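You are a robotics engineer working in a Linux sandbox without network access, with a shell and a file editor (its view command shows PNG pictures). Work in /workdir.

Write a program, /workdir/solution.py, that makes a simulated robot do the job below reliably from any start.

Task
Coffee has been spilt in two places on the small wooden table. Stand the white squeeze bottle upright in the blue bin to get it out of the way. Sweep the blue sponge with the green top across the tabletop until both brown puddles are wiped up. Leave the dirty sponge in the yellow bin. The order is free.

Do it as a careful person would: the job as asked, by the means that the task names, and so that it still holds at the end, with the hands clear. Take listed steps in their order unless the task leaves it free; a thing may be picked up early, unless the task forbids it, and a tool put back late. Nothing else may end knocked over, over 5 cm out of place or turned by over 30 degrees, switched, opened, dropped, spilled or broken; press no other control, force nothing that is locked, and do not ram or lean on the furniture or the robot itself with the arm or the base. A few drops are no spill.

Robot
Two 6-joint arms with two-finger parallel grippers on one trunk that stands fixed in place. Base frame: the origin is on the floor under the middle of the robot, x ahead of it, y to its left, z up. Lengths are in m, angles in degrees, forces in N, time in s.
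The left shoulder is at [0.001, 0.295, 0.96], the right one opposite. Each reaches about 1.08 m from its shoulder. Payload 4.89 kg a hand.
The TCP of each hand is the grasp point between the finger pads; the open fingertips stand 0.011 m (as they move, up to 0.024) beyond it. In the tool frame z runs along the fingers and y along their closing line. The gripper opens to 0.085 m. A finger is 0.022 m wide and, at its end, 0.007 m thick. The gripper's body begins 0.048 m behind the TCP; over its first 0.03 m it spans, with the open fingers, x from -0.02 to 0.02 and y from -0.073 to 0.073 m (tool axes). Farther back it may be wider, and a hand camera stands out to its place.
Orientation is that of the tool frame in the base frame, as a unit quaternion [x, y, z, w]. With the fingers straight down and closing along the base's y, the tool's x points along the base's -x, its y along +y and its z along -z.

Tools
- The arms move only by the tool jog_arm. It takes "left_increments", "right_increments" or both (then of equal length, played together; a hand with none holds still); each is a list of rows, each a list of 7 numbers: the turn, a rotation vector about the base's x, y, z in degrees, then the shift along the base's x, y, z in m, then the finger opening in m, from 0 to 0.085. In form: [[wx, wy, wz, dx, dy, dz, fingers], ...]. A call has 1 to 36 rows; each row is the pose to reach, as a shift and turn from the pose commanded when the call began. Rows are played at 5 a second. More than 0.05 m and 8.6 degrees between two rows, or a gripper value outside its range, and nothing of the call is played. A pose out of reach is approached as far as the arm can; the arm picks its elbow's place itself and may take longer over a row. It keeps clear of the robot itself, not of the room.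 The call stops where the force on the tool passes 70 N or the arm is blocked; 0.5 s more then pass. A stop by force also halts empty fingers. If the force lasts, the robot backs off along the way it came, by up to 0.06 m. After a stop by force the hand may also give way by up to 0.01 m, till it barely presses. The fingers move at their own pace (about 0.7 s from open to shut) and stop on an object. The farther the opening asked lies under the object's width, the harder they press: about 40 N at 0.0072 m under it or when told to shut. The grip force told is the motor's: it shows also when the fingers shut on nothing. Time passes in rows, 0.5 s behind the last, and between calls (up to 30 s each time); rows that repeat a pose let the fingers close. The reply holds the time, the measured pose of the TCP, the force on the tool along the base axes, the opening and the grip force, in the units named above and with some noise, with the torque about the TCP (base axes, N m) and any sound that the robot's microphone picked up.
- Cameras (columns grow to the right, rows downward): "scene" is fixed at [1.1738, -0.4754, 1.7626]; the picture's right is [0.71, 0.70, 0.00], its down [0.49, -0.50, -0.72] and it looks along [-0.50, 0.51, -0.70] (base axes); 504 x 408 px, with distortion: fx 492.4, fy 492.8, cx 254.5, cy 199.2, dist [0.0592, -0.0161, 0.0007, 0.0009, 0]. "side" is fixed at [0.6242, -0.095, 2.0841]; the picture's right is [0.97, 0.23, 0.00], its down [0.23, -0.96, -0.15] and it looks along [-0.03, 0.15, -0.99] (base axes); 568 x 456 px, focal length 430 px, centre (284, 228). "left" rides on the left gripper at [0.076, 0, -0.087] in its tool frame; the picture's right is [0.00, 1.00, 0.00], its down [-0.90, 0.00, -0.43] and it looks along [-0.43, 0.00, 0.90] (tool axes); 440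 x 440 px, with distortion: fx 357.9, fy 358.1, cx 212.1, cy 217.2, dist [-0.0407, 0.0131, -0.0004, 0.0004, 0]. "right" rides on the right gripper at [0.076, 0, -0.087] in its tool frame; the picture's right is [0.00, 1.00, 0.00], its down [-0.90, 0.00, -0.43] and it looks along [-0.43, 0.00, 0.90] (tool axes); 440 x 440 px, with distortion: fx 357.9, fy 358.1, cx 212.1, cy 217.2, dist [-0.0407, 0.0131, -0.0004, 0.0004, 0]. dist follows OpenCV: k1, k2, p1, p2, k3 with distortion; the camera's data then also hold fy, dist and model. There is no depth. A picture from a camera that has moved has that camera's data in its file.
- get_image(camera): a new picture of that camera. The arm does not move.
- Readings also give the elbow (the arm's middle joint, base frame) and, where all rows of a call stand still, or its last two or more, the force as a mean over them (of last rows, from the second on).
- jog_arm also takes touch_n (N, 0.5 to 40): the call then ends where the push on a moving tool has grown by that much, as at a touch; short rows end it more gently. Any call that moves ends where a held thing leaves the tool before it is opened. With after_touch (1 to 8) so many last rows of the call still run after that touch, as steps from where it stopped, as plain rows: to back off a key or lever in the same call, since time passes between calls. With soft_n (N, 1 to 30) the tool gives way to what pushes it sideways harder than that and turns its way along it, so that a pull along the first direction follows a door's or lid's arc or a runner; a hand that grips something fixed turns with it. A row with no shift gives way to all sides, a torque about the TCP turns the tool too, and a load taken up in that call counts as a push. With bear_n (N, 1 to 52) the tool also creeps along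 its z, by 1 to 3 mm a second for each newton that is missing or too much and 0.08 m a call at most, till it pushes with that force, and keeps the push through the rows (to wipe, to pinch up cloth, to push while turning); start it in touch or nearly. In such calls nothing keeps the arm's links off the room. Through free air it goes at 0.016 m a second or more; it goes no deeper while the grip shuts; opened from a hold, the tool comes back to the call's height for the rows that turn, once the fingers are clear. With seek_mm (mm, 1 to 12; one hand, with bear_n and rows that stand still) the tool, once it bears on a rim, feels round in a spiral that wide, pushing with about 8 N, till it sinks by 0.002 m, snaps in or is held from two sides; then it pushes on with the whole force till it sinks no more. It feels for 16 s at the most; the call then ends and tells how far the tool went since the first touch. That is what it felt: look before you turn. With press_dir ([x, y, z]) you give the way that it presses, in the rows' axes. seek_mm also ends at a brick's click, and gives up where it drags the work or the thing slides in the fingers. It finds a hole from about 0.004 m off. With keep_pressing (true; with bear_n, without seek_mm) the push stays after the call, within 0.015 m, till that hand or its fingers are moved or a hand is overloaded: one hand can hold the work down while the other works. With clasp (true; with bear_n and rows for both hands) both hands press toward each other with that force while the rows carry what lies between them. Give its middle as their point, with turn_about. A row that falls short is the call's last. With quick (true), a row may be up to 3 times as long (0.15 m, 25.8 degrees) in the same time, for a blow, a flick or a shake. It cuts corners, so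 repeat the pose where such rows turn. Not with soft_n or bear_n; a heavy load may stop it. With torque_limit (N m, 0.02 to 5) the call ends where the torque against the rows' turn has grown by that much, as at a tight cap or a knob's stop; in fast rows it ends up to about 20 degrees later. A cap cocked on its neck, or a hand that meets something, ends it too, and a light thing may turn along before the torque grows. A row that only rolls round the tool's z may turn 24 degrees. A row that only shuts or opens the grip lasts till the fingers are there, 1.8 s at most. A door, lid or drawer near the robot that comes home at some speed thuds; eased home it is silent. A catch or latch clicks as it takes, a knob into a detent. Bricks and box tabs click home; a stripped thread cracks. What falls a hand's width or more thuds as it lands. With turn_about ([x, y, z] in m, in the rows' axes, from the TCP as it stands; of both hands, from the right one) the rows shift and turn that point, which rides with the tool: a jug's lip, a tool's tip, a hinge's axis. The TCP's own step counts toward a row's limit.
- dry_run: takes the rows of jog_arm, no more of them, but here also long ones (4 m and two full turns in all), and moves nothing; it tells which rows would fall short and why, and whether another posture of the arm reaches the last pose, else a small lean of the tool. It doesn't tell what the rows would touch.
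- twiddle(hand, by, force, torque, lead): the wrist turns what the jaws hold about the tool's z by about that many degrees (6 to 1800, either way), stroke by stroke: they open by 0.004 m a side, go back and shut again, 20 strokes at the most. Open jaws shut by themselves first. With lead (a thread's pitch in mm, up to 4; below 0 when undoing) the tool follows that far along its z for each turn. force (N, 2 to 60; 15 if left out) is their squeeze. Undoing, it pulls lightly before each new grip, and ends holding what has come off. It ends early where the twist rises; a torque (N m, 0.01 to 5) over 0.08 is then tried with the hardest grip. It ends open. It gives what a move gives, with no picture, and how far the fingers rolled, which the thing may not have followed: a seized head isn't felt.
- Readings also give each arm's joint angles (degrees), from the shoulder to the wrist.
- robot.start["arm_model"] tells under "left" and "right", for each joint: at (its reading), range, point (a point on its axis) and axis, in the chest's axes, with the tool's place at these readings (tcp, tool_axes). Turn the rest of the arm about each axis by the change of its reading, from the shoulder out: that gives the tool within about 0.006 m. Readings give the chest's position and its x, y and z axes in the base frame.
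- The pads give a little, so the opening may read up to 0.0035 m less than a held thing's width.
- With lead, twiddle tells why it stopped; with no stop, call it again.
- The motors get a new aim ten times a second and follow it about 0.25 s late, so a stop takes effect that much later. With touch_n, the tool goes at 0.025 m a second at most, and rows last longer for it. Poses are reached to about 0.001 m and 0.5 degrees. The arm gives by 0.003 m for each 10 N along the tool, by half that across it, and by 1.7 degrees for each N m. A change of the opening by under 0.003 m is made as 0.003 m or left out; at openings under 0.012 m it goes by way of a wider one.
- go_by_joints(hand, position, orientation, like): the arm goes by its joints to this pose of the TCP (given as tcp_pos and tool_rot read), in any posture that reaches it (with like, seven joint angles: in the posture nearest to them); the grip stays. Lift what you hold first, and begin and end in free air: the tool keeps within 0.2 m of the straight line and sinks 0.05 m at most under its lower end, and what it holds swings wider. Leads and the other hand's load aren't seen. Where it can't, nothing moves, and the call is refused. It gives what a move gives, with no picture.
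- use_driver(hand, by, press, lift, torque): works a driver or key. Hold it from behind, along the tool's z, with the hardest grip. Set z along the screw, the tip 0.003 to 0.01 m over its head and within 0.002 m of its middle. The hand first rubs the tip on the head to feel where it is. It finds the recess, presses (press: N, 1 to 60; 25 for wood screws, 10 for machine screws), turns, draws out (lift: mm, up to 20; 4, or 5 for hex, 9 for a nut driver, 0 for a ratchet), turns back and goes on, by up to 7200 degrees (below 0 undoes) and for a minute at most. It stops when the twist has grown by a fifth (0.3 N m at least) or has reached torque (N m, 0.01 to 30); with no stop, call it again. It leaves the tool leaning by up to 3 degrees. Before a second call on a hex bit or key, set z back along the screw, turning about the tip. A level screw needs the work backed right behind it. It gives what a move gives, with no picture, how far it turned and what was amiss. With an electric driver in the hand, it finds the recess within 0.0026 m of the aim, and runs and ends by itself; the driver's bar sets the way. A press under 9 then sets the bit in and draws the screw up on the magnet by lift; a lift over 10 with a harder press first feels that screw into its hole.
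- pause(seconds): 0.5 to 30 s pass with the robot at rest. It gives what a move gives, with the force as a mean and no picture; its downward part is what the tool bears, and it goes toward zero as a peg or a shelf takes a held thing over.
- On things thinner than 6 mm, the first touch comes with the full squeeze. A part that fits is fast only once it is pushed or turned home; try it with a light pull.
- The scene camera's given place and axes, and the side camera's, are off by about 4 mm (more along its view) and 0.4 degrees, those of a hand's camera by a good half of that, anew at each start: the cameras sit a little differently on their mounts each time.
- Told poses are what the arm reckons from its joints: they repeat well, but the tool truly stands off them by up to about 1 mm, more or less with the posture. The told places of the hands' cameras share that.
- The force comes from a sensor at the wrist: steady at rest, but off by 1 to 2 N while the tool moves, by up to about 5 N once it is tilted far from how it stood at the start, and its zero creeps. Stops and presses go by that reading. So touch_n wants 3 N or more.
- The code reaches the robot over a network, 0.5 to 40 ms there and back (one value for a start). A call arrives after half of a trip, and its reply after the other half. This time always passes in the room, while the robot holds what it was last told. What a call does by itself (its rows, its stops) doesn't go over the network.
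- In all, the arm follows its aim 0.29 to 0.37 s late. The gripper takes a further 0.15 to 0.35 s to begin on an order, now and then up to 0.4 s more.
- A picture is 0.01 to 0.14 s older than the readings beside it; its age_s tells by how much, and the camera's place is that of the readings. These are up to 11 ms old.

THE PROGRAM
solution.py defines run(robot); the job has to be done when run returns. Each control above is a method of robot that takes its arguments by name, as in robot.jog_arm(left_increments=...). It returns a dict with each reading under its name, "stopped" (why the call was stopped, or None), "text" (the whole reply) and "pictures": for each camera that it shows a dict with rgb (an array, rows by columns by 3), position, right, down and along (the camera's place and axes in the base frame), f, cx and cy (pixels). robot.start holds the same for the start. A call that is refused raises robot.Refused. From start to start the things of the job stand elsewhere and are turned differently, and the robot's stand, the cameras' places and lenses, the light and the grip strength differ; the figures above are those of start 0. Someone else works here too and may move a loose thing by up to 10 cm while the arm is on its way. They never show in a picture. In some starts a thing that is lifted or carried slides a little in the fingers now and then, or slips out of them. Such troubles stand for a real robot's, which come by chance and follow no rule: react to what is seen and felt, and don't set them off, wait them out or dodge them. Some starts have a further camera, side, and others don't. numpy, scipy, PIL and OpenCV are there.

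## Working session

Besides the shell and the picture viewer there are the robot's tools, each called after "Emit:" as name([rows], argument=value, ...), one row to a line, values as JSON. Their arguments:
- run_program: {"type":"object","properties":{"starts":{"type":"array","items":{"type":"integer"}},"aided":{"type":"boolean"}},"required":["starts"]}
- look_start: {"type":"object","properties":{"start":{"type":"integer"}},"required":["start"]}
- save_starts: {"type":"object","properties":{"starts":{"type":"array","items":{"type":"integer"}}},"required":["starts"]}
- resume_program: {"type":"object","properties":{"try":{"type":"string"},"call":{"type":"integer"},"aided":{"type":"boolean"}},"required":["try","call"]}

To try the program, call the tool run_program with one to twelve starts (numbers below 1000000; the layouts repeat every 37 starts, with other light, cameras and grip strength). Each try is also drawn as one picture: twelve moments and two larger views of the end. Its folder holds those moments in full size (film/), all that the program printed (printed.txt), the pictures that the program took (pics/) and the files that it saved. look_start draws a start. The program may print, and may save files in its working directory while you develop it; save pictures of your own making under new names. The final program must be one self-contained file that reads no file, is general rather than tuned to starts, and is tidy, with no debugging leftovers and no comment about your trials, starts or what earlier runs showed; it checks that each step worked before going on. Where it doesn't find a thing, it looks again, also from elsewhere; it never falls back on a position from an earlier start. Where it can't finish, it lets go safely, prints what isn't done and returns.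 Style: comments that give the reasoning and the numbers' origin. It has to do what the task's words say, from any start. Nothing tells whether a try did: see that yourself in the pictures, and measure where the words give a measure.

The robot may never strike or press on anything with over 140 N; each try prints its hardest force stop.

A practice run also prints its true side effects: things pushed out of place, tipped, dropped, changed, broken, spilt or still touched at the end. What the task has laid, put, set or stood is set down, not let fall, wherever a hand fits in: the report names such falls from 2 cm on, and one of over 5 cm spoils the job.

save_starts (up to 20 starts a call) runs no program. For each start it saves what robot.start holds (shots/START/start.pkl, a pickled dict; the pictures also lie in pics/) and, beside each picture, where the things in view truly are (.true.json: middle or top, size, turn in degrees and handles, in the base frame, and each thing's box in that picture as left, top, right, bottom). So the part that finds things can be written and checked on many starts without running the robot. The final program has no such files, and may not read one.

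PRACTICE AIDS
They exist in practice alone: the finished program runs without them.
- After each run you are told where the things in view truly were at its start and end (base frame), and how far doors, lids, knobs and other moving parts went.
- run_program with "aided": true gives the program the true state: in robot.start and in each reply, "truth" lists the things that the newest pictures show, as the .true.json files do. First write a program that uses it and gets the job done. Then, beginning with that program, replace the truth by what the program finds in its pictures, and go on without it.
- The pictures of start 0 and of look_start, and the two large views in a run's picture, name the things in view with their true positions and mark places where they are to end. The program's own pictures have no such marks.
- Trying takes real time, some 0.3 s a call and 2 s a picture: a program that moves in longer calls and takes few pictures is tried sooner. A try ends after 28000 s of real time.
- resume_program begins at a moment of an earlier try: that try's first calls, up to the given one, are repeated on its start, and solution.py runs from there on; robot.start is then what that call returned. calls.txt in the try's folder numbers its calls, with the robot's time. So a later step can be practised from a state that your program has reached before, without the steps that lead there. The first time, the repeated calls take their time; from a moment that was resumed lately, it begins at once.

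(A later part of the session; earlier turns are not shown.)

```bash
cd /workdir/dev && cat e_hand.py
```

```text
# ----------------------------------------------------------------------------------------- hand

MAST = balls(np.outer(np.arange(0.8, 1.7, 0.05), UP) - [0.08, 0, 0], 0.04)    # between the arms
BULK = np.array([[0, 0, -0.05, 0.085], [0.08, 0, -0.098, 0.03], [0, 0, -0.15, 0.05]])  # the hand
FREE = 0.015                       # the gap kept in fast moves, which cut corners a little
TIGHT = 0.004                      # the gap kept in slow ones: twice the error of a close look
CARRY = 0.03                       # from this low, a thing that slips just settles on the table
HIGH = TABLE_Z + 0.3               # a TCP above this is 10 cm clear of the tallest thing
STANDOFF = 0.12                    # from here the hand's camera has all of a thing in view


class Hand:
    """One arm with its gripper and camera.  While one hand works, the other one is parked."""

    def __init__(self, world, name):
        start = world.robot.start
        self.world, self.name, self.arm = world, name, Arm(start, name)
        self.pose = np.array([0, 0, 0, 180.0, 0, 0])
        self.read(start)
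        self.set_state(OPEN)
        picture, axes = start["pictures"][name], tool_axes(self.pose)
        self.eye = (picture["position"] - self.pose[:3]) @ axes
        self.eye_axes = np.array([picture[k] for k in ("right", "down", "along")]) @ axes
        self.field = 0.92 * picture["cx"] / picture["f"]       # tangent of half the view angle
        self.parking = np.array([0.36, 0.47 * self.arm.side, 1.28, 180, 0, 0])
        self.column = balls(self.arm.base - np.outer([0, 0.06, 0.12, 0.18], UP), 0.075)
        self.parked_bulk = self.bulk(self.parking)
        self.dice = np.random.default_rng(0)
        self.barred = []                               # poses that the real arm did not get to

    def read(self, reply):
        self.reading = {key[len(self.name) + 1:]: value for key, value in reply.items()
                        if key.startswith(self.name + "_")}
        axes = Rotation.from_quat(self.reading["tool_rot"]).as_matrix()
        self.pose = pose_of(self.reading["tcp_pos"], axes, self.pose)

    def set_state(self, opening, load=None, grip=None):
        self.opening, self.load, self.grip = opening, load, grip
        self.body = grip.body(load) if load else hand_balls(opening)
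        self.seat, self.slid = None, False

    # -- the solid model

    def bulk(self, pose):
        """The whole arm in a few large balls."""
        _, links, radii = self.arm.solve(pose[None])
        return np.concatenate([balls(links[0], radii), self.column,
                               balls(carried(BULK, pose[None])[0], BULK[:, 3])])

    def shadow(self):
        """Balls that cover arm, hand and load in a picture, with 6 mm for a camera's error."""
        arm = np.delete(self.bulk(self.pose), np.s_[-len(BULK):], 0)
        hand = balls(carried(self.body, self.pose[None])[0], self.body[:, 3])
        return np.concatenate([arm, hand]) + [0, 0, 0, 0.006]

    def gaps(self, poses, body=None, skip=()):
        """Per pose, the least gap from arm, hand or load to anything else; -1 if out of reach."""
        body = self.body if body is None else body
        joints, links, radii = self.arm.solve(poses)
        gaps = np.where(self.arm.within(joints), 0.05, -1.0)
        live = np.flatnonzero(gaps > 0)
        for pose in self.barred:
            gaps = np.minimum(gaps, effort(poses, pose) - 0.04)
        # The robot itself: forearm and hand against the mast, the arm's own foot and the other
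        # arm, and the hand against its own upper arm.  Its own guard would bend the path.
        hand = carried(BULK, poses[live])
        outer = np.concatenate([links[live, UPPER_ARM_BALLS:], hand], 1)
        outer_radii = np.concatenate([radii[UPPER_ARM_BALLS:], BULK[:, 3]])
        fixed = np.concatenate([MAST, self.column, self.other.parked_bulk])
        for a, a_radii, b, b_radii in (
                (outer, outer_radii, fixed[None, :, :3], fixed[:, 3]),
                (hand, BULK[:, 3], links[live, :UPPER_ARM_BALLS], radii[:UPPER_ARM_BALLS])):
            squares = ((a ** 2).sum(2)[:, :, None] + (b ** 2).sum(2)[:, None]
                       - 2 * a @ b.transpose(0, 2, 1))
            apart = np.sqrt(np.abs(squares)) - a_radii[:, None] - b_radii
            gaps[live] = np.minimum(gaps[live], apart.min((1, 2), initial=1) - 0.01)
        points = np.concatenate([carried(body, poses[live]), links[live]], 1)
        radii = np.concatenate([body[:, 3], radii])
        for name, thing in self.world.things.items():
            if name not in skip:
                near = (thing.distance(points[:, ::5]) - radii[::5]).min(1, initial=1) < 0.08
                gap = (thing.distance(points[near]) - radii).min(1, initial=1)
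                gaps[live[near]] = np.minimum(gaps[live[near]], gap)
        return gaps

    def leg_gaps(self, starts, ends, body=None, skip=(), steps=16):
        """The least gap along each of several short, straight legs."""
        gaps = np.minimum(self.gaps(starts, body, skip), self.gaps(ends, body, skip))
        live = gaps > 0
        between = np.linspace(starts[live], ends[live], steps + 1, axis=1)[:, 1:-1]
        inner = self.gaps(between.reshape(-1, 6), body, skip).reshape(-1, steps - 1)
        gaps[live] = np.minimum(gaps[live], inner.min(1))
        return gaps

    # -- moving

    def rows(self, poses):
        """Poses as the argument of jog_arm or dry_run."""
        turns = Rotation.from_matrix(tool_axes(poses) @ tool_axes(self.pose).T)
        rows = np.column_stack([turns.as_rotvec(degrees=True), poses[:, :3] - self.pose[:3],
                                np.full(len(poses), self.opening)])
        return {self.name + "_increments": rows.tolist()}

    def jog(self, poses, **options):
        """Play the poses as rows; returns why the robot stopped early, if it did."""
        reply = self.world.robot.jog_arm(**self.rows(poses), **options)
        self.world.stale = True
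        # Of the many ways to write the angles read back, take that of the nearest row.
        axes = Rotation.from_quat(reply[self.name + "_tool_rot"]).as_matrix()
        self.pose = poses[np.abs(tool_axes(poses) - axes).sum((1, 2)).argmin()]
        self.read(reply)
        if self.load and (not self.squeezes() or "left the tool" in (reply["stopped"] or "")):
            raise Trouble(f"the {self.load} has slipped out of the {self.name} hand")
        return reply["stopped"]

    def rehearse(self, poses):
        """Ask the robot first: a row that fell short would bend the path that was checked."""
        answer = self.world.robot.dry_run(**self.rows(poses))["text"]
        short = re.search(r"fall short: row (\d+)", answer)
        if short:
            self.barred.append(poses[int(short[1]) - 1])
            raise Trouble(answer)

    def follow(self, path, step=0.03):
        """Move along straight legs; a repeated row at each corner keeps the arm from cutting it."""
        legs = [sample([a, b], step, 7) for a, b in zip([self.pose, *path], path)]
        poses = np.concatenate([np.vstack([leg, leg[-1]]) for leg in legs])
        while len(poses):
            # A call takes 36 rows, and its rotation vectors must stay under half a turn.
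            turned = np.abs(np.diff(poses[:36, 3:], axis=0)).sum(1).cumsum()
            count = 1 + np.count_nonzero(turned < 160)
            part, poses = np.vstack([self.pose, poses[:count]]), poses[count:]
            self.rehearse(part[1:])
            stopped = self.jog(part[1:])
            if stopped or effort(self.pose, part[-1]) > 0.012:
                # Something unforeseen is in the way: step back, and do not come here again.
                reached = effort(part, self.pose).argmin()
                self.barred.append(part[min(reached + 1, count)])
                self.jog(sample([self.pose, part[max(reached - 2, 0)]], 0.01))
                raise Trouble(f"the {self.name} arm was held up: {stopped or 'it fell short'}")

    def feel_to(self, goal):
        """Creep toward a pose and tell whether something was touched on the way."""
        poses = sample([self.pose, goal], max(0.003, effort(self.pose, goal) / 30), 2)
        return bool(self.jog(poses, touch_n=3.5))      # just above the sensor's error in motion

    def set_fingers(self, opening):
        self.opening = opening
        self.jog(np.tile(self.pose, (5, 1)))           # the fingers need up to 1.4 s

    def safe_over(self, poses):
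        """Whether the load, if there is one, would land on the table from these poses."""
        return self.world.things["table"].room(poses[:, :3]) > 0.04 if self.load else True

    def route(self, goal, style):
        """Straight legs to the goal, by a lazily checked road map over random poses.

        A "level" route keeps the goal's height and lean, a "low" one nearly so, and a "free" one
        may go anywhere.  A load stays over the table.
        """
        ends = np.array([self.pose, goal])
        vias = ends[0] + self.dice.random((400, 1)) * (goal - ends[0])
        vias += self.dice.normal(size=(400, 6)) * self.dice.random((400, 1)) * [.2, .2, 0, 50, 0, 0]
        if style == "level":
            vias[:, [2, 4, 5]] = goal[[2, 4, 5]]
        elif style == "low":
            # 2 cm higher clears the sponge, and a few degrees less lean spare the wrist's limit.
            vias[:6] = np.tile(ends, (3, 1))
            vias[:, [2, 4, 5]] = goal[[2, 4, 5]] + [0.02, 0, 0]
            vias[:, 4] *= self.dice.uniform(0.87, 1, 400)
        else:
            vias[:, 2] += self.dice.random(400) * 0.25
            vias[:, 4:] *= self.dice.random((400, 1)) ** 0.5
            exits = [shifted(end, length * way) for end in ends for length in (0.05, 0.12, 0.2)
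                     for way in (UP, -tool_axes(end)[:, 2])]
            # Upright and nearer to the shoulder, the wrist can turn all the way round.
            hubs = [[*(end + share * (self.parking - end))[:3], heading, 0, 0]
                    for end in ends for share in (0.25, 0.5) for heading in ends[:, 3]]
            vias = np.vstack([exits, hubs, vias])
        nodes = np.vstack([ends, vias[(self.gaps(vias) > FREE) & self.safe_over(vias)][:70]])
        end_gaps = self.gaps(ends)

        def passable(a, b):
            poses = sample([a, b], 0.012, 3)
            # An end may lie in a tight spot; the gap then has to widen away from it.
            need = np.minimum(FREE, (end_gaps - 0.003 + 0.1 * effort(poses[:, None], ends)).min(1))
            return (self.gaps(poses) > np.maximum(need, -0.5)).all()

        costs = effort(nodes[:, None], nodes) + 0.03   # the 0.03 pays for each corner
        passed = set()
        for _ in range(250):
            lengths, after = dijkstra(costs, indices=1, return_predecessors=True)
            if np.isinf(lengths[0]):
                break
            chain = [0]
            while chain[-1] != 1:
                chain.append(after[chain[-1]])
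            for a, b in zip(chain[:-1], chain[1:]):
                if (a, b) not in passed and not passable(nodes[a], nodes[b]):
                    costs[a, b] = costs[b, a] = np.inf
                    break
                passed.add((a, b))
            else:
                return nodes[chain[1:]]
        return None

    def go(self, goal, low=False):
        """Travel to a pose, if `low` then close to the table where there is such a way.

        Near the things it goes in stages and looks in between, for they may be moved meanwhile.
        """
        if goal is not self.parking:
            self.other.park()
        if effort(self.pose, goal) < 0.002:
            return
        if self.pose[2] < HIGH:
            self.glance()
        styles = ["level", "low", "low"] * low + ["free"] * 3
        routes = (self.route(goal, style) for style in styles)
        path = next((path for path in routes if path is not None), None)
        if path is None:
            raise Trouble(f"the {self.name} arm has no free way to its goal")
        # If the bottle slides down onto the table, a stage of 7 cm tips it too little to topple.
        stage = 0.07 if self.load == "bottle" and low else 0.25
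        for a, b in zip([self.pose, *path], path):
            if min(a[2], b[2]) > HIGH:
                self.follow([b])
                continue
            for end in np.linspace(a, b, int(effort(a, b) / stage) + 2)[1:]:
                self.watch([end])
                self.follow([end])

    def glance(self):
        """Look over the table and, if the bottle is in hand, at how it sits."""
        slid = self.slid
        self.world.look(*[self] * (self.load == "bottle"))
        if self.slid and not slid:
            raise Trouble(f"the {self.load} has slid in the fingers")

    def watch(self, path, skip=()):
        """Make sure by a glance that a path is still free."""
        self.glance()
        gaps = self.gaps(np.vstack([self.pose, sample([self.pose, *path])]), skip=skip)
        if gaps.min() < min(gaps[0] - TIGHT, 0):
            raise Trouble(f"something now stands in the {self.name} arm's way")

    def park(self):
        if effort(self.pose, self.parking) > 0.02:
            self.go(self.parking)

    def back_off(self):
        """Leave a thing by the way with most room: back along the fingers, up, or in between."""
        ways = unit(np.outer([1, 1, 0], -tool_axes(self.pose)[:, 2]) + np.outer([0, 1, 1], UP))
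        goals = shifted(self.pose, np.concatenate([ways * length for length in (0.11, 0.06, 0.03)]))
        gaps = self.leg_gaps(self.pose + 0.1 * (goals - self.pose), goals)
        best = (gaps + 0.1 * effort(self.pose, goals)).argmax()
        if gaps[best] > -1:
            self.follow([goals[best]], 0.012)

    # -- looking

    def look_at(self, targets, name=None):
        """Look at points from the free pose that shows most of them, steeply and from near by."""
        targets = targets[::len(targets) // 60 + 1]
        options = grid(np.arange(0, 360, 20), [-25, 0, 25, 45, 60], [0.27, 0.34, 0.42],
                       [-0.35, 0, 0.35], [-0.42, -0.2])        # last two: the place in the picture
        poses = np.column_stack([np.zeros((len(options), 3)), options[:, :2], 0 * options[:, 0]])
        axes = tool_axes(poses)
        sight = (axes @ (unit(balls(options[:, 3:], 1.0)) @ self.eye_axes)[..., None])[..., 0]
        poses[:, :3] = targets.mean(0) - options[:, 2:3] * sight - axes @ self.eye
        free = (self.gaps(poses) > 0.025) & self.safe_over(poses)
        if not free.any():
            return
        poses, axes, sight = self.arm.unwound(poses[free]), axes[free], sight[free]
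        rays = targets - (poses[:, :3] + axes @ self.eye)[:, None]
        inner = rays @ axes @ self.eye_axes.T
        spots = inner[..., :2] / np.maximum(inner[..., 2:], 0.01)
        shown = (np.abs(spots) < self.field).all(-1)
        own = (self.body[:, :3] - self.eye) @ self.eye_axes.T
        own = own[own[:, 2] > 0.06]                    # the fingers and the load
        shown &= cKDTree(own[:, :2] / own[:, 2:]).query(spots)[0] > 0.08
        between = targets - rays * np.arange(0.04, 0.7, 0.04)[:, None, None, None]
        for other, thing in self.world.things.items():
            if other not in ("table", name):
                shown &= thing.distance(between).min(0) > 0.004
        merit = (shown.mean(1) - 0.3 * sight[:, 2] - 0.4 * options[free, 2]
                 - 0.2 * effort(self.pose, poses))
        self.go(poses[merit.argmax()], low=bool(self.load))
        self.world.look(self)

    def check_seat(self, view):
        """A load that has slid uncovers backdrop; one that sits well uncovers 3 % at most."""
        if self.seat is not None:
            self.slid |= bool((view.backdrop & self.seat).sum() > 0.1 * self.seat.sum())

    # -- handling

    def approaches(self, name, grip):
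        """Free ways to grip a thing: the standoffs, the grasp poses and how tight each way is."""
        grasps = self.arm.unwound(self.world.things[name].grasps(grip))
        backward = -tool_axes(grasps)[..., 2]
        standoffs = np.concatenate([shifted(grasps, STANDOFF * unit(backward + steep * UP))
                                    for steep in (0, 1, 5)])
        grasps = np.tile(grasps, (3, 1))
        body = hand_balls(OPEN)
        gaps = self.leg_gaps(standoffs, grasps, body, skip=[name])
        free = ((gaps > TIGHT) & (self.gaps(grasps, body) > TIGHT)
                & self.arm.reaches(shifted(grasps, CARRY * UP)))
        straight = np.repeat([0, 0.03, 0.06], len(grasps) // 3)
        return standoffs[free], grasps[free], (straight + 30 * np.maximum(FREE - gaps, 0))[free]

    def pick(self, name, grip, toward=None):
        """Grip a thing and lift it a little; `toward` is the pose that it is to be taken to."""
        for looks in range(5):
            standoffs, grasps, costs = self.approaches(name, grip)
            if not len(costs):
                raise Trouble(f"the {self.name} hand cannot get at the {name}")
            costs = costs + effort(self.pose, standoffs) * (1 if looks else 0.1)
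            best = (costs + (0 if toward is None else effort(grasps, toward))).argmin()
            # Go on only if a look from here has just confirmed the place: it may have been moved.
            if looks and effort(self.pose, standoffs[best]) < 0.012:
                break
            self.go(standoffs[best])
            self.world.look(self)
        else:
            raise Trouble(f"the {name} does not keep still")
        thing, standoff, grasp = self.world.things[name], standoffs[best], grasps[best]
        self.follow([standoff, (standoff + grasp) / 2], 0.02)
        self.world.look()
        if np.linalg.norm(self.world.things[name].at - thing.at) > 0.015:
            raise Trouble(f"the {name} was moved as the hand came up")
        if self.feel_to(grasp):
            raise Trouble(f"the fingers met something on their way to the {name}")
        self.set_fingers(grip.opening)
        if not self.squeezes():
            raise Trouble(f"the fingers shut without the {name}")
        self.world.things.pop(name)
        self.set_state(grip.opening, name, grip.settled(name))
        self.world.look(self)
        view = self.world.views[self.name]
        self.seat = view.covered(thing) & ~view.backdrop
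        self.follow([shifted(grasp, (self.grip.height - grip.height + CARRY) * UP)], 0.01)

    def carry_pose(self, pose):
        return np.array([*pose[:2], TABLE_Z + self.grip.height + CARRY, *pose[3:]])

    def squeezes(self):
        """Fingers that reach the opening asked for with nothing between them feel no force."""
        return self.reading["grip_force"] > 2

    def lower(self, goal):
        """Lower the load toward a pose and tell whether it came to rest on something."""
        # 10 mm lower, the sponge pushes back with 7 N and the fingertips are still 5 mm up.
        return self.feel_to(shifted(goal, -0.01 * UP))

    def release_gaps(self, poses):
        """The gaps that load and open fingers would have, standing on the table at these poses."""
        return self.gaps(poses, self.grip._replace(opening=OPEN).body(self.load), skip=["table"])

    def let_go(self, opening=OPEN):
        """Open the fingers; the load is taken to be below them until a look says otherwise."""
        if self.load:
            kind = KINDS[self.load]
            x, y, _ = carried(self.grip.load(self.load), self.pose[None])[0].mean(0)
            self.world.things[self.load] = kind([x, y, kind.rest_height(0), self.pose[3], 0])
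        self.set_state(opening)
        self.set_fingers(opening)

    def still_holds(self):
        """Feel for the load again once the fingers have had time to settle."""
        self.read(self.world.robot.pause(seconds=1))
        return self.squeezes()
```

```bash
cd /workdir/dev && head -c 29000 f_job.py
```

```text
# --------------------------------------------------------------------------------------- bottle

# The bottle is taken by its body, as low as the bin's rim allows and 8 mm short of its axis: there
# the leaning pads have their longest line of contact.  10 mm under its width gives the full
# squeeze.  With the camera on top, the hand sees where it is going, so those grips come first.
BOTTLE_GRIPS = [Grip(side * lean, height, side * 0.008, 0.058) for side in (1, -1)
                for lean, height in ((55, 0.112), (55, 0.122), (68, 0.122), (68, 0.132))]
SLIDE = 0.05                       # the bottle can slide this far before the pads lose it
HOP = BLUE_SIZE[2] + SLIDE         # so at this lift it clears the rim in any case


def bottle_places(hand, grip):
    """Hand poses that stand the bottle in the blue bin, and how tight or off-centre each is."""
    options = grid(np.arange(-0.032, 0.033, 0.008), [-0.008, 0, 0.008], [BIN_WALL],
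                   np.arange(0, 360, 10))
    feet = hand.world.things["blue"].world(options[:, :3])
    poses, body = hand.arm.unwound(grip.poses(feet, options[:, 3])), hand_balls(OPEN)
    gaps = hand.gaps(poses, body, skip=["bottle"])
    free = (gaps > TIGHT) & (hand.gaps(shifted(poses, HOP * UP), body, skip=["bottle"]) > FREE)
    costs = 40 * np.maximum(0.012 - gaps, 0) + np.abs(options[:, :2]) @ [3, 15]
    return poses[free], costs[free]


def plan_bottle(world):
    """The hand, grip and place that suit best; without a place if that hand cannot fetch it."""
    plans = []
    for rank, grip in enumerate(BOTTLE_GRIPS):
        for hand in world.hands:
            places, place_costs = bottle_places(hand, grip)
            if not len(places):
                continue
            _, grasps, grasp_costs = hand.approaches("bottle", grip)
            costs = place_costs + (effort(grasps[:, None], places)
                                   + grasp_costs[:, None]).min(0, initial=10) + 0.1 * rank
            plans.append((costs.min(), hand, grip, places[costs.argmin()] if len(grasps) else None))
        if plans and min(plan[0] for plan in plans) < 0.6 + 0.1 * rank:
            break
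    if not plans:
        raise Trouble("no hand can reach into the blue bin")
    return min(plans, key=lambda plan: plan[0])[1:]


def plan_hop(hand):
    """A pose low beside the blue bin, from which to lift the bottle over, and its place inside."""
    places, costs = bottle_places(hand, hand.grip)
    for place in places[np.argsort(costs + 0.5 * effort(hand.pose, places))[:8]]:
        options = grid(np.arange(0.1, 0.25, 0.02), np.arange(0, 360, 20))
        ready = shifted(hand.carry_pose(place), options[:, :1] * level(options[:, 1]))
        high = shifted(ready, (HOP - CARRY) * UP)
        above = np.tile(shifted(place, HOP * UP), (len(ready), 1))
        free = np.minimum(hand.leg_gaps(ready, high, steps=6), hand.leg_gaps(high, above, steps=6))
        costs = (2 * options[:, 0] + effort(hand.pose, ready)
                 + (hand.world.things["table"].room(ready[:, :3]) < 0.05))
        if (free > FREE).any():
            return ready[np.where(free > FREE, costs, np.inf).argmin()], place
    raise Trouble("the bottle cannot be lifted into the blue bin")


def lift_over_rim(hand):
    """Carry the bottle low to the blue bin and lift it over the rim; returns its place inside."""
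    world = hand.world
    for _ in range(4):
        ready, place = plan_hop(hand)
        planned_for = world.things["blue"]
        hand.go(ready, low=True)
        hand.glance()
        if planned_for.same_place(world.things["blue"]):
            break
    hop = [shifted(ready, (HOP - CARRY) * UP), shifted(place, HOP * UP)]
    for _ in range(4):
        hand.watch(hop)
        hand.follow(hop, 0.045)
        world.look(hand)
        if planned_for.same_place(world.things["blue"]):
            return place
        planned_for = world.things["blue"]
        places, costs = bottle_places(hand, hand.grip)
        if not len(places):
            raise Trouble(f"the blue bin was moved out of the {hand.name} hand's reach")
        place = places[(costs + effort(hand.pose, places)).argmin()]
        hop = [shifted(place, HOP * UP)]
    raise Trouble("the blue bin does not keep still")


def stand_bottle(world):
    find(world, "blue", "bottle")
    plan_bottle(world)[0].look_at(world.things["blue"].corners(), "blue")
    if in_bin(world, "bottle"):
        return
    find(world, "blue", "bottle")
    hand, grip, place = plan_bottle(world)
    inside = world.things["blue"].room(world.things["bottle"].at) > 0
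    if place is None or not (inside or world.things["bottle"].upright()):
        pass_on(world, "bottle", BOTTLE_GRIPS, hand, grip)
        hand, grip, place = plan_bottle(world)
    hand.pick("bottle", grip, place)
    if inside and place is not None:                   # it leans in the bin: stand it up there
        hand.go(shifted(place, CARRY * UP))
    else:
        place = lift_over_rim(hand)
        hand.follow([shifted(place, (SLIDE + 0.005) * UP)], 0.04)
    if not hand.lower(place):
        raise Trouble("the bottle found nothing to rest on")
    if hand.pose[2] > place[2] + 0.018:                # right only if the bottle has slid down
        world.look(hand)
        if not hand.slid:
            raise Trouble("the hand was held up on its way into the blue bin")
    hand.let_go()
    hand.back_off()
    confirm(hand, "bottle")


# --------------------------------------------------------------------------------------- sponge

# The sponge is taken across its width, near its tail, by a hand that leans along it: that reaches
# farthest, and lets the sponge go deep into the yellow bin while the wide knuckles stay outside.
# Squeezed to 34 mm it holds with 6 to 7 N; the shut fingertips then stay 8 mm above its sole.
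WIPE_GRIP = Grip(45, 0.033, 0.026, 0.034)
SPONGE_GRIPS = [WIPE_GRIP] + [Grip(lean, 0.035, back, 0.034)
                              for lean in (25, 0, -25) for back in (0, 0.02, -0.02)]
SPONGE_FREE = 0.068                # the opening at which it is released in the bin
SWATH = 0.018                      # half a lane; the sponge clears 0.031, so most spots get two
NOSE = 0.043                       # it wipes this far ahead of its middle
PUDDLE_REACH = 0.085               # a puddle is up to 0.13 long


def take_sponge(hand, toward=None):
    """See to it that this hand holds the sponge squarely in the wiping grip."""
    world = hand.world
    if hand.load:
        world.look(hand)
        if not hand.slid:
            return
        put_aside(hand)
    if not hand.other.load:
        find(world, "sponge")
    if hand.other.load or not len(hand.approaches("sponge", WIPE_GRIP)[0]):
        pass_on(world, "sponge", SPONGE_GRIPS, hand, WIPE_GRIP)
    hand.pick("sponge", WIPE_GRIP, toward)


def sponge_hands(world):
    """Both hands; first the one that holds the sponge, or else the one nearer to its bin."""
    yellow = world.things.get("yellow", world.things["table"])
    first = nearest_hand(world, yellow.at)
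    return first, first.other


def patches(mask, least):
    """The connected patches of a map that have at least so many cells, the largest first."""
    labels, count = ndimage.label(mask)
    sizes = np.bincount(labels.ravel(), minlength=count + 1)[1:]
    return [labels == k + 1 for k in np.argsort(-sizes) if sizes[k] >= least]


def find_puddles(world, known):
    """The middles of puddles other than the known ones, each confirmed by a close look."""
    def middles():
        found = list(known)
        for patch in patches(world.coffee, 100):       # a ninth of a puddle
            middle = world.cells[patch].mean(0)
            if all(np.linalg.norm(middle - other) > PUDDLE_REACH for other in found):
                found.append(middle)
        return found

    look_round(world, lambda: len(middles()) >= 2)
    for middle in middles()[len(known):]:
        inspect(world, middle)
    return middles()[len(known):]


def zone_round(world, middle):
    return np.linalg.norm(world.cells - middle, axis=-1) < PUDDLE_REACH


def inspect(world, middle):
    """The cells of a puddle that are wet, after looking closely at all that was not yet seen so."""
    zone = zone_round(world, middle)
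    for _ in range(3):
        unseen = zone & (world.seen_from > CLOSE) & world.uncovered()
        if unseen.sum() < 0.03 * zone.sum():
            break
        nearest_hand(world, middle).look_at(world.cells[unseen])
    # A speck of under 4 cells (25 mm2) is no more than grain.
    return sum(patches(zone & world.coffee & world.uncovered(), 4), np.zeros_like(zone)) > 0


def plan_strokes(hand, dirt):
    """Forward strokes (first and last pose) that cover the points, and the share they cover."""
    grip = WIPE_GRIP.settled("sponge")
    centre = dirt.mean(0)
    reach = np.linalg.norm(dirt - centre, axis=1).max()
    headings, lanes = np.arange(0, 360, 15), np.arange(-reach - SWATH, reach + SWATH, 0.008)
    steps = np.arange(-reach - 0.06, reach + 0.02, 0.006)
    heading, lane, step = grid(headings, lanes, steps).T
    feet = centre + level(heading + 90) * lane[:, None] + level(heading) * step[:, None]
    poses = hand.arm.unwound(grip.poses(feet, heading))
    # Pressed on, the hand is 4 mm lower than where the sponge just touches.
    gaps = hand.gaps(shifted(poses, -0.004 * UP), grip.body("sponge"), skip=["table", "sponge"])
    gaps[~hand.arm.reaches(shifted(poses, CARRY * UP))] = -1
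    candidates = []
    for (heading, lane), line, line_gaps in zip(
            grid(headings, lanes), poses.reshape(-1, len(steps), 6), gaps.reshape(-1, len(steps))):
        along, across = level(np.array([heading, heading + 90])) @ (dirt - centre).T
        for margin, worth in ((FREE, 1), (TIGHT, 0.3)):        # graze past a bin only if need be
            for free in map(np.flatnonzero, patches(line_gaps > margin, 6)):
                # It sweeps only what its nose reaches and its middle was behind at the start.
                covers = ((np.abs(across - lane) < SWATH) & (along > steps[free[0]] - 0.01)
                          & (along < steps[free[-1]] + NOSE))
                candidates.append((covers, along, steps[free], line[free], worth))
    strokes, left, last = [], np.ones(len(dirt), bool), hand.pose

    def merit(candidate):
        covers, _, _, line, worth = candidate
        turn = abs(line[0, 3] - last[3]) / (90 if strokes else 400)    # side by side is quickest
        return worth * (covers & left).sum() / (1 + turn)

    while candidates:
        covers, along, marks, line, _ = max(candidates, key=merit)
        along = along[covers & left]
        if not len(along):
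            break
        # Begin with the nose just short of the coffee and end with the middle past it.
        first = np.clip(np.searchsorted(marks, along.min() - 0.055), 0, len(marks) - 6)
        last = line[np.clip(np.searchsorted(marks, along.max() + 0.01), first + 5, len(marks) - 1)]
        strokes.append((line[first], last))
        left &= ~covers
    return strokes, 1 - left.mean()


def sweep(hand, first, last, zone):
    hand.go(hand.carry_pose(first), low=True)
    hand.watch([first, last, hand.carry_pose(last)], skip=["table"])
    hand.world.seen_from[zone] = np.inf                # what was seen here will no longer hold
    if not hand.lower(first) or hand.pose[2] > first[2] + 0.015:
        hand.slid = True
        raise Trouble("the sponge does not meet the table where it should")
    # The sponge gives 1.4 mm for each N: 2 mm more make the touch 3 to 4 N.
    down = (hand.pose[2] - 0.002 - first[2]) * UP
    hand.follow([shifted(first, down), shifted(last, down), hand.carry_pose(last)], 0.012)


def wipe(world, middle):
    """Sweep a puddle, look, and sweep what is left; tells whether nothing is left in the end."""
    for _ in range(5):
        dirt = inspect(world, middle)
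        if not dirt.any():
            return True
        # Two cells more all round make up for the error of the look.
        points = world.cells[ndimage.binary_dilation(dirt, iterations=2) & world.uncovered()]
        plans = []
        for hand in sponge_hands(world):
            plans.append((*plan_strokes(hand, points), hand))
            if plans[-1][1] > 0.9:
                break
        strokes, _, hand = max(plans, key=lambda plan: plan[1])
        if not strokes:
            return False
        take_sponge(hand, strokes[0][0])
        for first, last in plan_strokes(hand, points)[0]:      # the pick may have shown news
            sweep(hand, first, last, zone_round(world, middle))
    return not inspect(world, middle).any()


def plan_discard(hand):
    """The pose that lays the sponge lowest in the yellow bin, the way in, and what drop is left."""
    yellow, grip = hand.world.things["yellow"], WIPE_GRIP.settled("sponge")
    load, fingers = grip.load("sponge"), hand_balls(SPONGE_FREE)
    outward = azimuth_of(yellow.at - hand.arm.base)
    across = np.arange(-0.032, 0.033, 0.008)
    poses = grid(across, across, [BIN_WALL + SPONGE_SIZE[2] / 2], outward + np.arange(-90, 91, 10),
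                 grip.lean + np.arange(-20, 11, 5), np.arange(-20, 21, 10))
    poses[:, :3] = yellow.world(poses[:, :3]) - tool_axes(poses) @ load[:, :3].mean(0)
    poses = poses[hand.arm.reaches(poses)]
    corners = carried(load[np.unique((load[:, :3] @ grid(*[[-1, 0, 1]] * 3).T).argmax(0))], poses)
    inside = yellow.room(corners).min(1) > TIGHT
    poses, corners = hand.arm.unwound(poses[inside]), corners[inside]
    points = carried(fingers, poses)
    tight, roomy = (np.maximum(yellow.lift_for(points, fingers[:, 3], margin),
                               yellow.lift_for(corners, 0, 0)) for margin in (TIGHT, 2 * TIGHT))
    # Take the wider margin where it costs little; up to 1 cm the sponge just flops.
    drops = np.where(roomy < np.maximum(tight + 0.005, 0.015), roomy, tight + 1e-4)
    costs = (np.maximum(drops, 0.01) + 0.1 * roomy + 0.004 * effort(hand.pose, poses)
             + 1e-4 * np.abs(poses[:, 4:] - [grip.lean, 0]).sum(1))
    poses = shifted(poses, drops[:, None] * UP)
    order = np.argsort(costs)
    order = order[hand.arm.reaches(poses[order])]
    body = np.concatenate([fingers, load])
    for batch in np.array_split(order[:1500], 30):
        goals = poses[batch]
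        rise = (yellow.lift_for(carried(load, goals), 0, 0.1) - 0.1 + 1.5 * FREE)[:, None]
        # At the end of its reach the arm cannot rise straight, only while drawing back.
        for slope in (0, 0.3, 0.6, 1):
            entries = shifted(goals, rise * (UP - slope * level(outward)))
            near = goals + 0.1 * (entries - goals)
            free = ((hand.leg_gaps(near, entries, body, ["sponge"]) > 0.6 * TIGHT)
                    & (hand.gaps(entries, body, ["sponge"]) > FREE))
            if free.any():
                return goals[free.argmax()], entries[free.argmax()], drops[batch][free.argmax()]
    return None, None, np.inf


def discard_sponge(world):
    find(world, "yellow")
    if in_bin(world, "sponge"):
        return
    # A drop of over 4 cm is too near to letting it fall: then the other hand may do better.
    hand, other = sponge_hands(world)
    drop = plan_discard(hand)[2]
    if drop > 0.04 and plan_discard(other)[2] < drop:
        hand = other
    elif np.isinf(drop):
        raise Trouble("no hand can lay the sponge in the yellow bin")
    for looks in range(5):
        take_sponge(hand)                              # with the sponge in hand, this is a look
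        goal, entry, drop = plan_discard(hand)
        if goal is None:
            raise Trouble(f"the yellow bin was moved out of the {hand.name} hand's reach")
        confirmed = looks and effort(hand.pose, entry) < 0.03
        hand.go(entry)
        if confirmed:
            break
    else:
        raise Trouble("the yellow bin does not keep still")
    hand.feel_to(goal)
    if effort(hand.pose, goal) > max(0.045 - drop, 0.008):
        hand.follow([entry], 0.01)
        raise Trouble("the hand was held up on its way into the yellow bin")
    hand.let_go(SPONGE_FREE)
    hand.follow([entry], 0.008)
    confirm(hand, "sponge")


# ------------------------------------------------------------------------------------------ job

BIN_FOR = {"bottle": "blue", "sponge": "yellow"}
# Each look from here shows about 0.5 m square; together they show all that the arms can reach.
LOOKOUTS = grid([0.35, 0.6], [-0.45, -0.15, 0.15, 0.45], [HIGH + 0.02], [180], [0], [0])


def nearest_hand(world, point):
    """The hand that is to go to a point: the one that holds something, else the nearer."""
    return min(world.hands, key=lambda h: (not h.load, np.linalg.norm(h.arm.base - point)))


def look_round(world, found):
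    """Look over the table part by part, from above the tallest thing, until `found()`."""
    for pose in LOOKOUTS:
        if found():
            return
        hand = nearest_hand(world, pose[:3])
        if hand.gaps(pose[None])[0] > FREE and hand.safe_over(pose[None]):
            hand.go(pose)
            world.look(hand)


def find(world, *names):
    look_round(world, lambda: world.things.keys() >= set(names))
    return [world.things[name] for name in names]


def look_closely(world, name):
    thing, = find(world, name)
    nearest_hand(world, thing.at).look_at(thing.corners(), name)


def in_bin(world, name):
    """Whether a thing was last seen in its bin, and the bottle upright."""
    thing, box = world.things.get(name), world.things.get(BIN_FOR[name])
    return bool(thing and box and box.room(thing.at) > 0.01
                and (name != "bottle" or thing.upright()))


def confirm(hand, name):
    """See that what the hand has just left is in its bin, if need be by a second look."""
    world = hand.world
    world.look(hand)
    hand.let_go()
    if name not in world.seen:
        hand.look_at(world.things[BIN_FOR[name]].corners(), BIN_FOR[name])
    if name not in world.seen:
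        world.things.pop(name, None)
    if not in_bin(world, name):
        raise Trouble(f"the {name} is not in its bin as it should be")


def free_spot(hand, taker, grip):
    """The nearest pose that sets the load on a dry spot, where a taker's grip can get at it."""
    world = hand.world
    spots = world.cells[::12, ::12].reshape(-1, 3)
    spots = spots[world.things["table"].room(spots) > 0.07]
    if world.coffee.any():
        spots = spots[cKDTree(world.cells[world.coffee]).query(spots)[0] > 0.07]
    index, headings = grid(np.arange(len(spots)), np.arange(0, 360, 15)).T
    feet = spots[index.astype(int)]
    goals = hand.arm.unwound(hand.grip.poses(feet, headings))
    for batch in np.array_split(np.argsort(effort(hand.pose, goals)), 20):
        free = ((hand.release_gaps(goals[batch]) > FREE)
                & (hand.gaps(shifted(goals[batch], 3 * CARRY * UP)) > FREE))
        if taker:
            # With 10 degrees to spare either way: the thing will not lie exactly as it was set.
            free &= np.any([np.all([taker.gaps(shifted(grasps, -back * tool_axes(grasps)[..., 2]),
                                               hand_balls(OPEN), ["table"]) > 0.03
                                    for spare in (-10, 0, 10) for back in (0, STANDOFF)
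                                    for grasps in [grip.poses(feet[batch],
                                                              headings[batch] + turn + spare)]], 0)
                            for turn in (0, 180)], 0)
        if free.any():
            return goals[batch][free.argmax()]
    raise Trouble(f"there is no free spot for the {hand.load}")


def put_aside(hand, taker=None, grip=None):
    """Set the load down on the table: right where it is if that will do, else on a free spot."""
    goal = np.array([*hand.pose[:2], TABLE_Z + hand.grip.height, hand.pose[3], hand.grip.lean, 0])
    if (taker or effort(hand.pose, goal) > 2 * CARRY or hand.release_gaps(goal[None])[0] < TIGHT
            or not hand.safe_over(goal[None])):
        goal = free_spot(hand, taker, grip)
        lift = SLIDE * hand.slid * UP                  # a load that has slid hangs lower
        hand.follow([shifted(hand.pose, lift)])
        hand.go(shifted(hand.carry_pose(goal), lift), low=True)
    hand.lower(goal)
    hand.let_go()
    hand.back_off()
    hand.world.look(hand)


def pass_on(world, name, grips, taker, grip):
    """Have either hand move a thing to where the taker's grip can get at it."""
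    giver = taker.other
    if not giver.load:
        ways = [(costs.min() + 0.05 * rank, hand, spare) for rank, spare in enumerate(grips)
                for hand in world.hands for costs in hand.approaches(name, spare)[2:] if len(costs)]
        if not ways:
            raise Trouble(f"no hand can get at the {name}")
        _, giver, spare = min(ways, key=lambda way: way[0])
        giver.pick(name, spare)
    put_aside(giver, taker, grip)


def recover(world):
    """After a mishap: put down all but a sponge that sits well, get clear and look again."""
    for hand in world.hands:
        if hand.load and hand.still_holds():
            world.look(hand)
            if hand.slid or (hand.load, hand.grip) != ("sponge", WIPE_GRIP.settled("sponge")):
                put_aside(hand)
        elif hand.load or hand.pose[2] < HIGH:
            lost, yellow = hand.load, world.things.get("yellow")
            # In the yellow bin there is no room to open wide.
            hand.let_go(SPONGE_FREE if yellow and yellow.room(hand.pose[:3]) > 0 else OPEN)
            hand.back_off()
            hand.let_go()
            world.things.pop(lost, None)               # it may have landed any way: search afresh
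            world.look(hand)


def withdraw(world):
    for hand in sorted(world.hands, key=lambda h: h.pose[2]):  # the lower one was at work
        if hand.load:
            put_aside(hand)
        hand.park()
    world.look()


def persist(step, world, *details):
    """Try a step eight times at most; returns its result, or None if it never worked out."""
    mishaps = (Trouble, world.robot.Refused)
    for _ in range(8):
        try:
            return step(world, *details)
        except mishaps as mishap:
            reason = str(mishap)
        with suppress(*mishaps):
            recover(world)
    print(f"A step had to be given up: {reason}.")
    return None


def run(robot):
    world = World(robot)
    persist(withdraw, world)
    if not persist(find, world, "table"):
        print("Not done: the whole job, for the table was not found.")
        return
    # The bottle goes first, to be out of the way; the yellow bin is measured while hands are empty.
    persist(stand_bottle, world)
    persist(look_closely, world, "yellow")
    puddles, dry = [], []
    for _ in range(2):                                 # the second round finds what was hidden
        for middle in persist(find_puddles, world, puddles) or []:
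            puddles.append(middle)
            dry.append(persist(wipe, world, middle))
    persist(discard_sponge, world)
    persist(withdraw, world)
    for name, step in (("bottle", stand_bottle), ("sponge", discard_sponge)):
        if not in_bin(world, name):                    # it has to hold with the hands clear
            persist(step, world)
            persist(withdraw, world)
    for done, what in ((in_bin(world, "bottle"), "the bottle does not stand in the blue bin"),
                       (len(puddles) >= 2, f"only {len(puddles)} of the two puddles were found"),
                       (all(dry), "some coffee is still on the table"),
                       (in_bin(world, "sponge"), "the sponge is not in the yellow bin"),
                       (not any(hand.load for hand in world.hands), "a hand is not empty")):
        if not done:
            print(f"Not done: {what}.")
```

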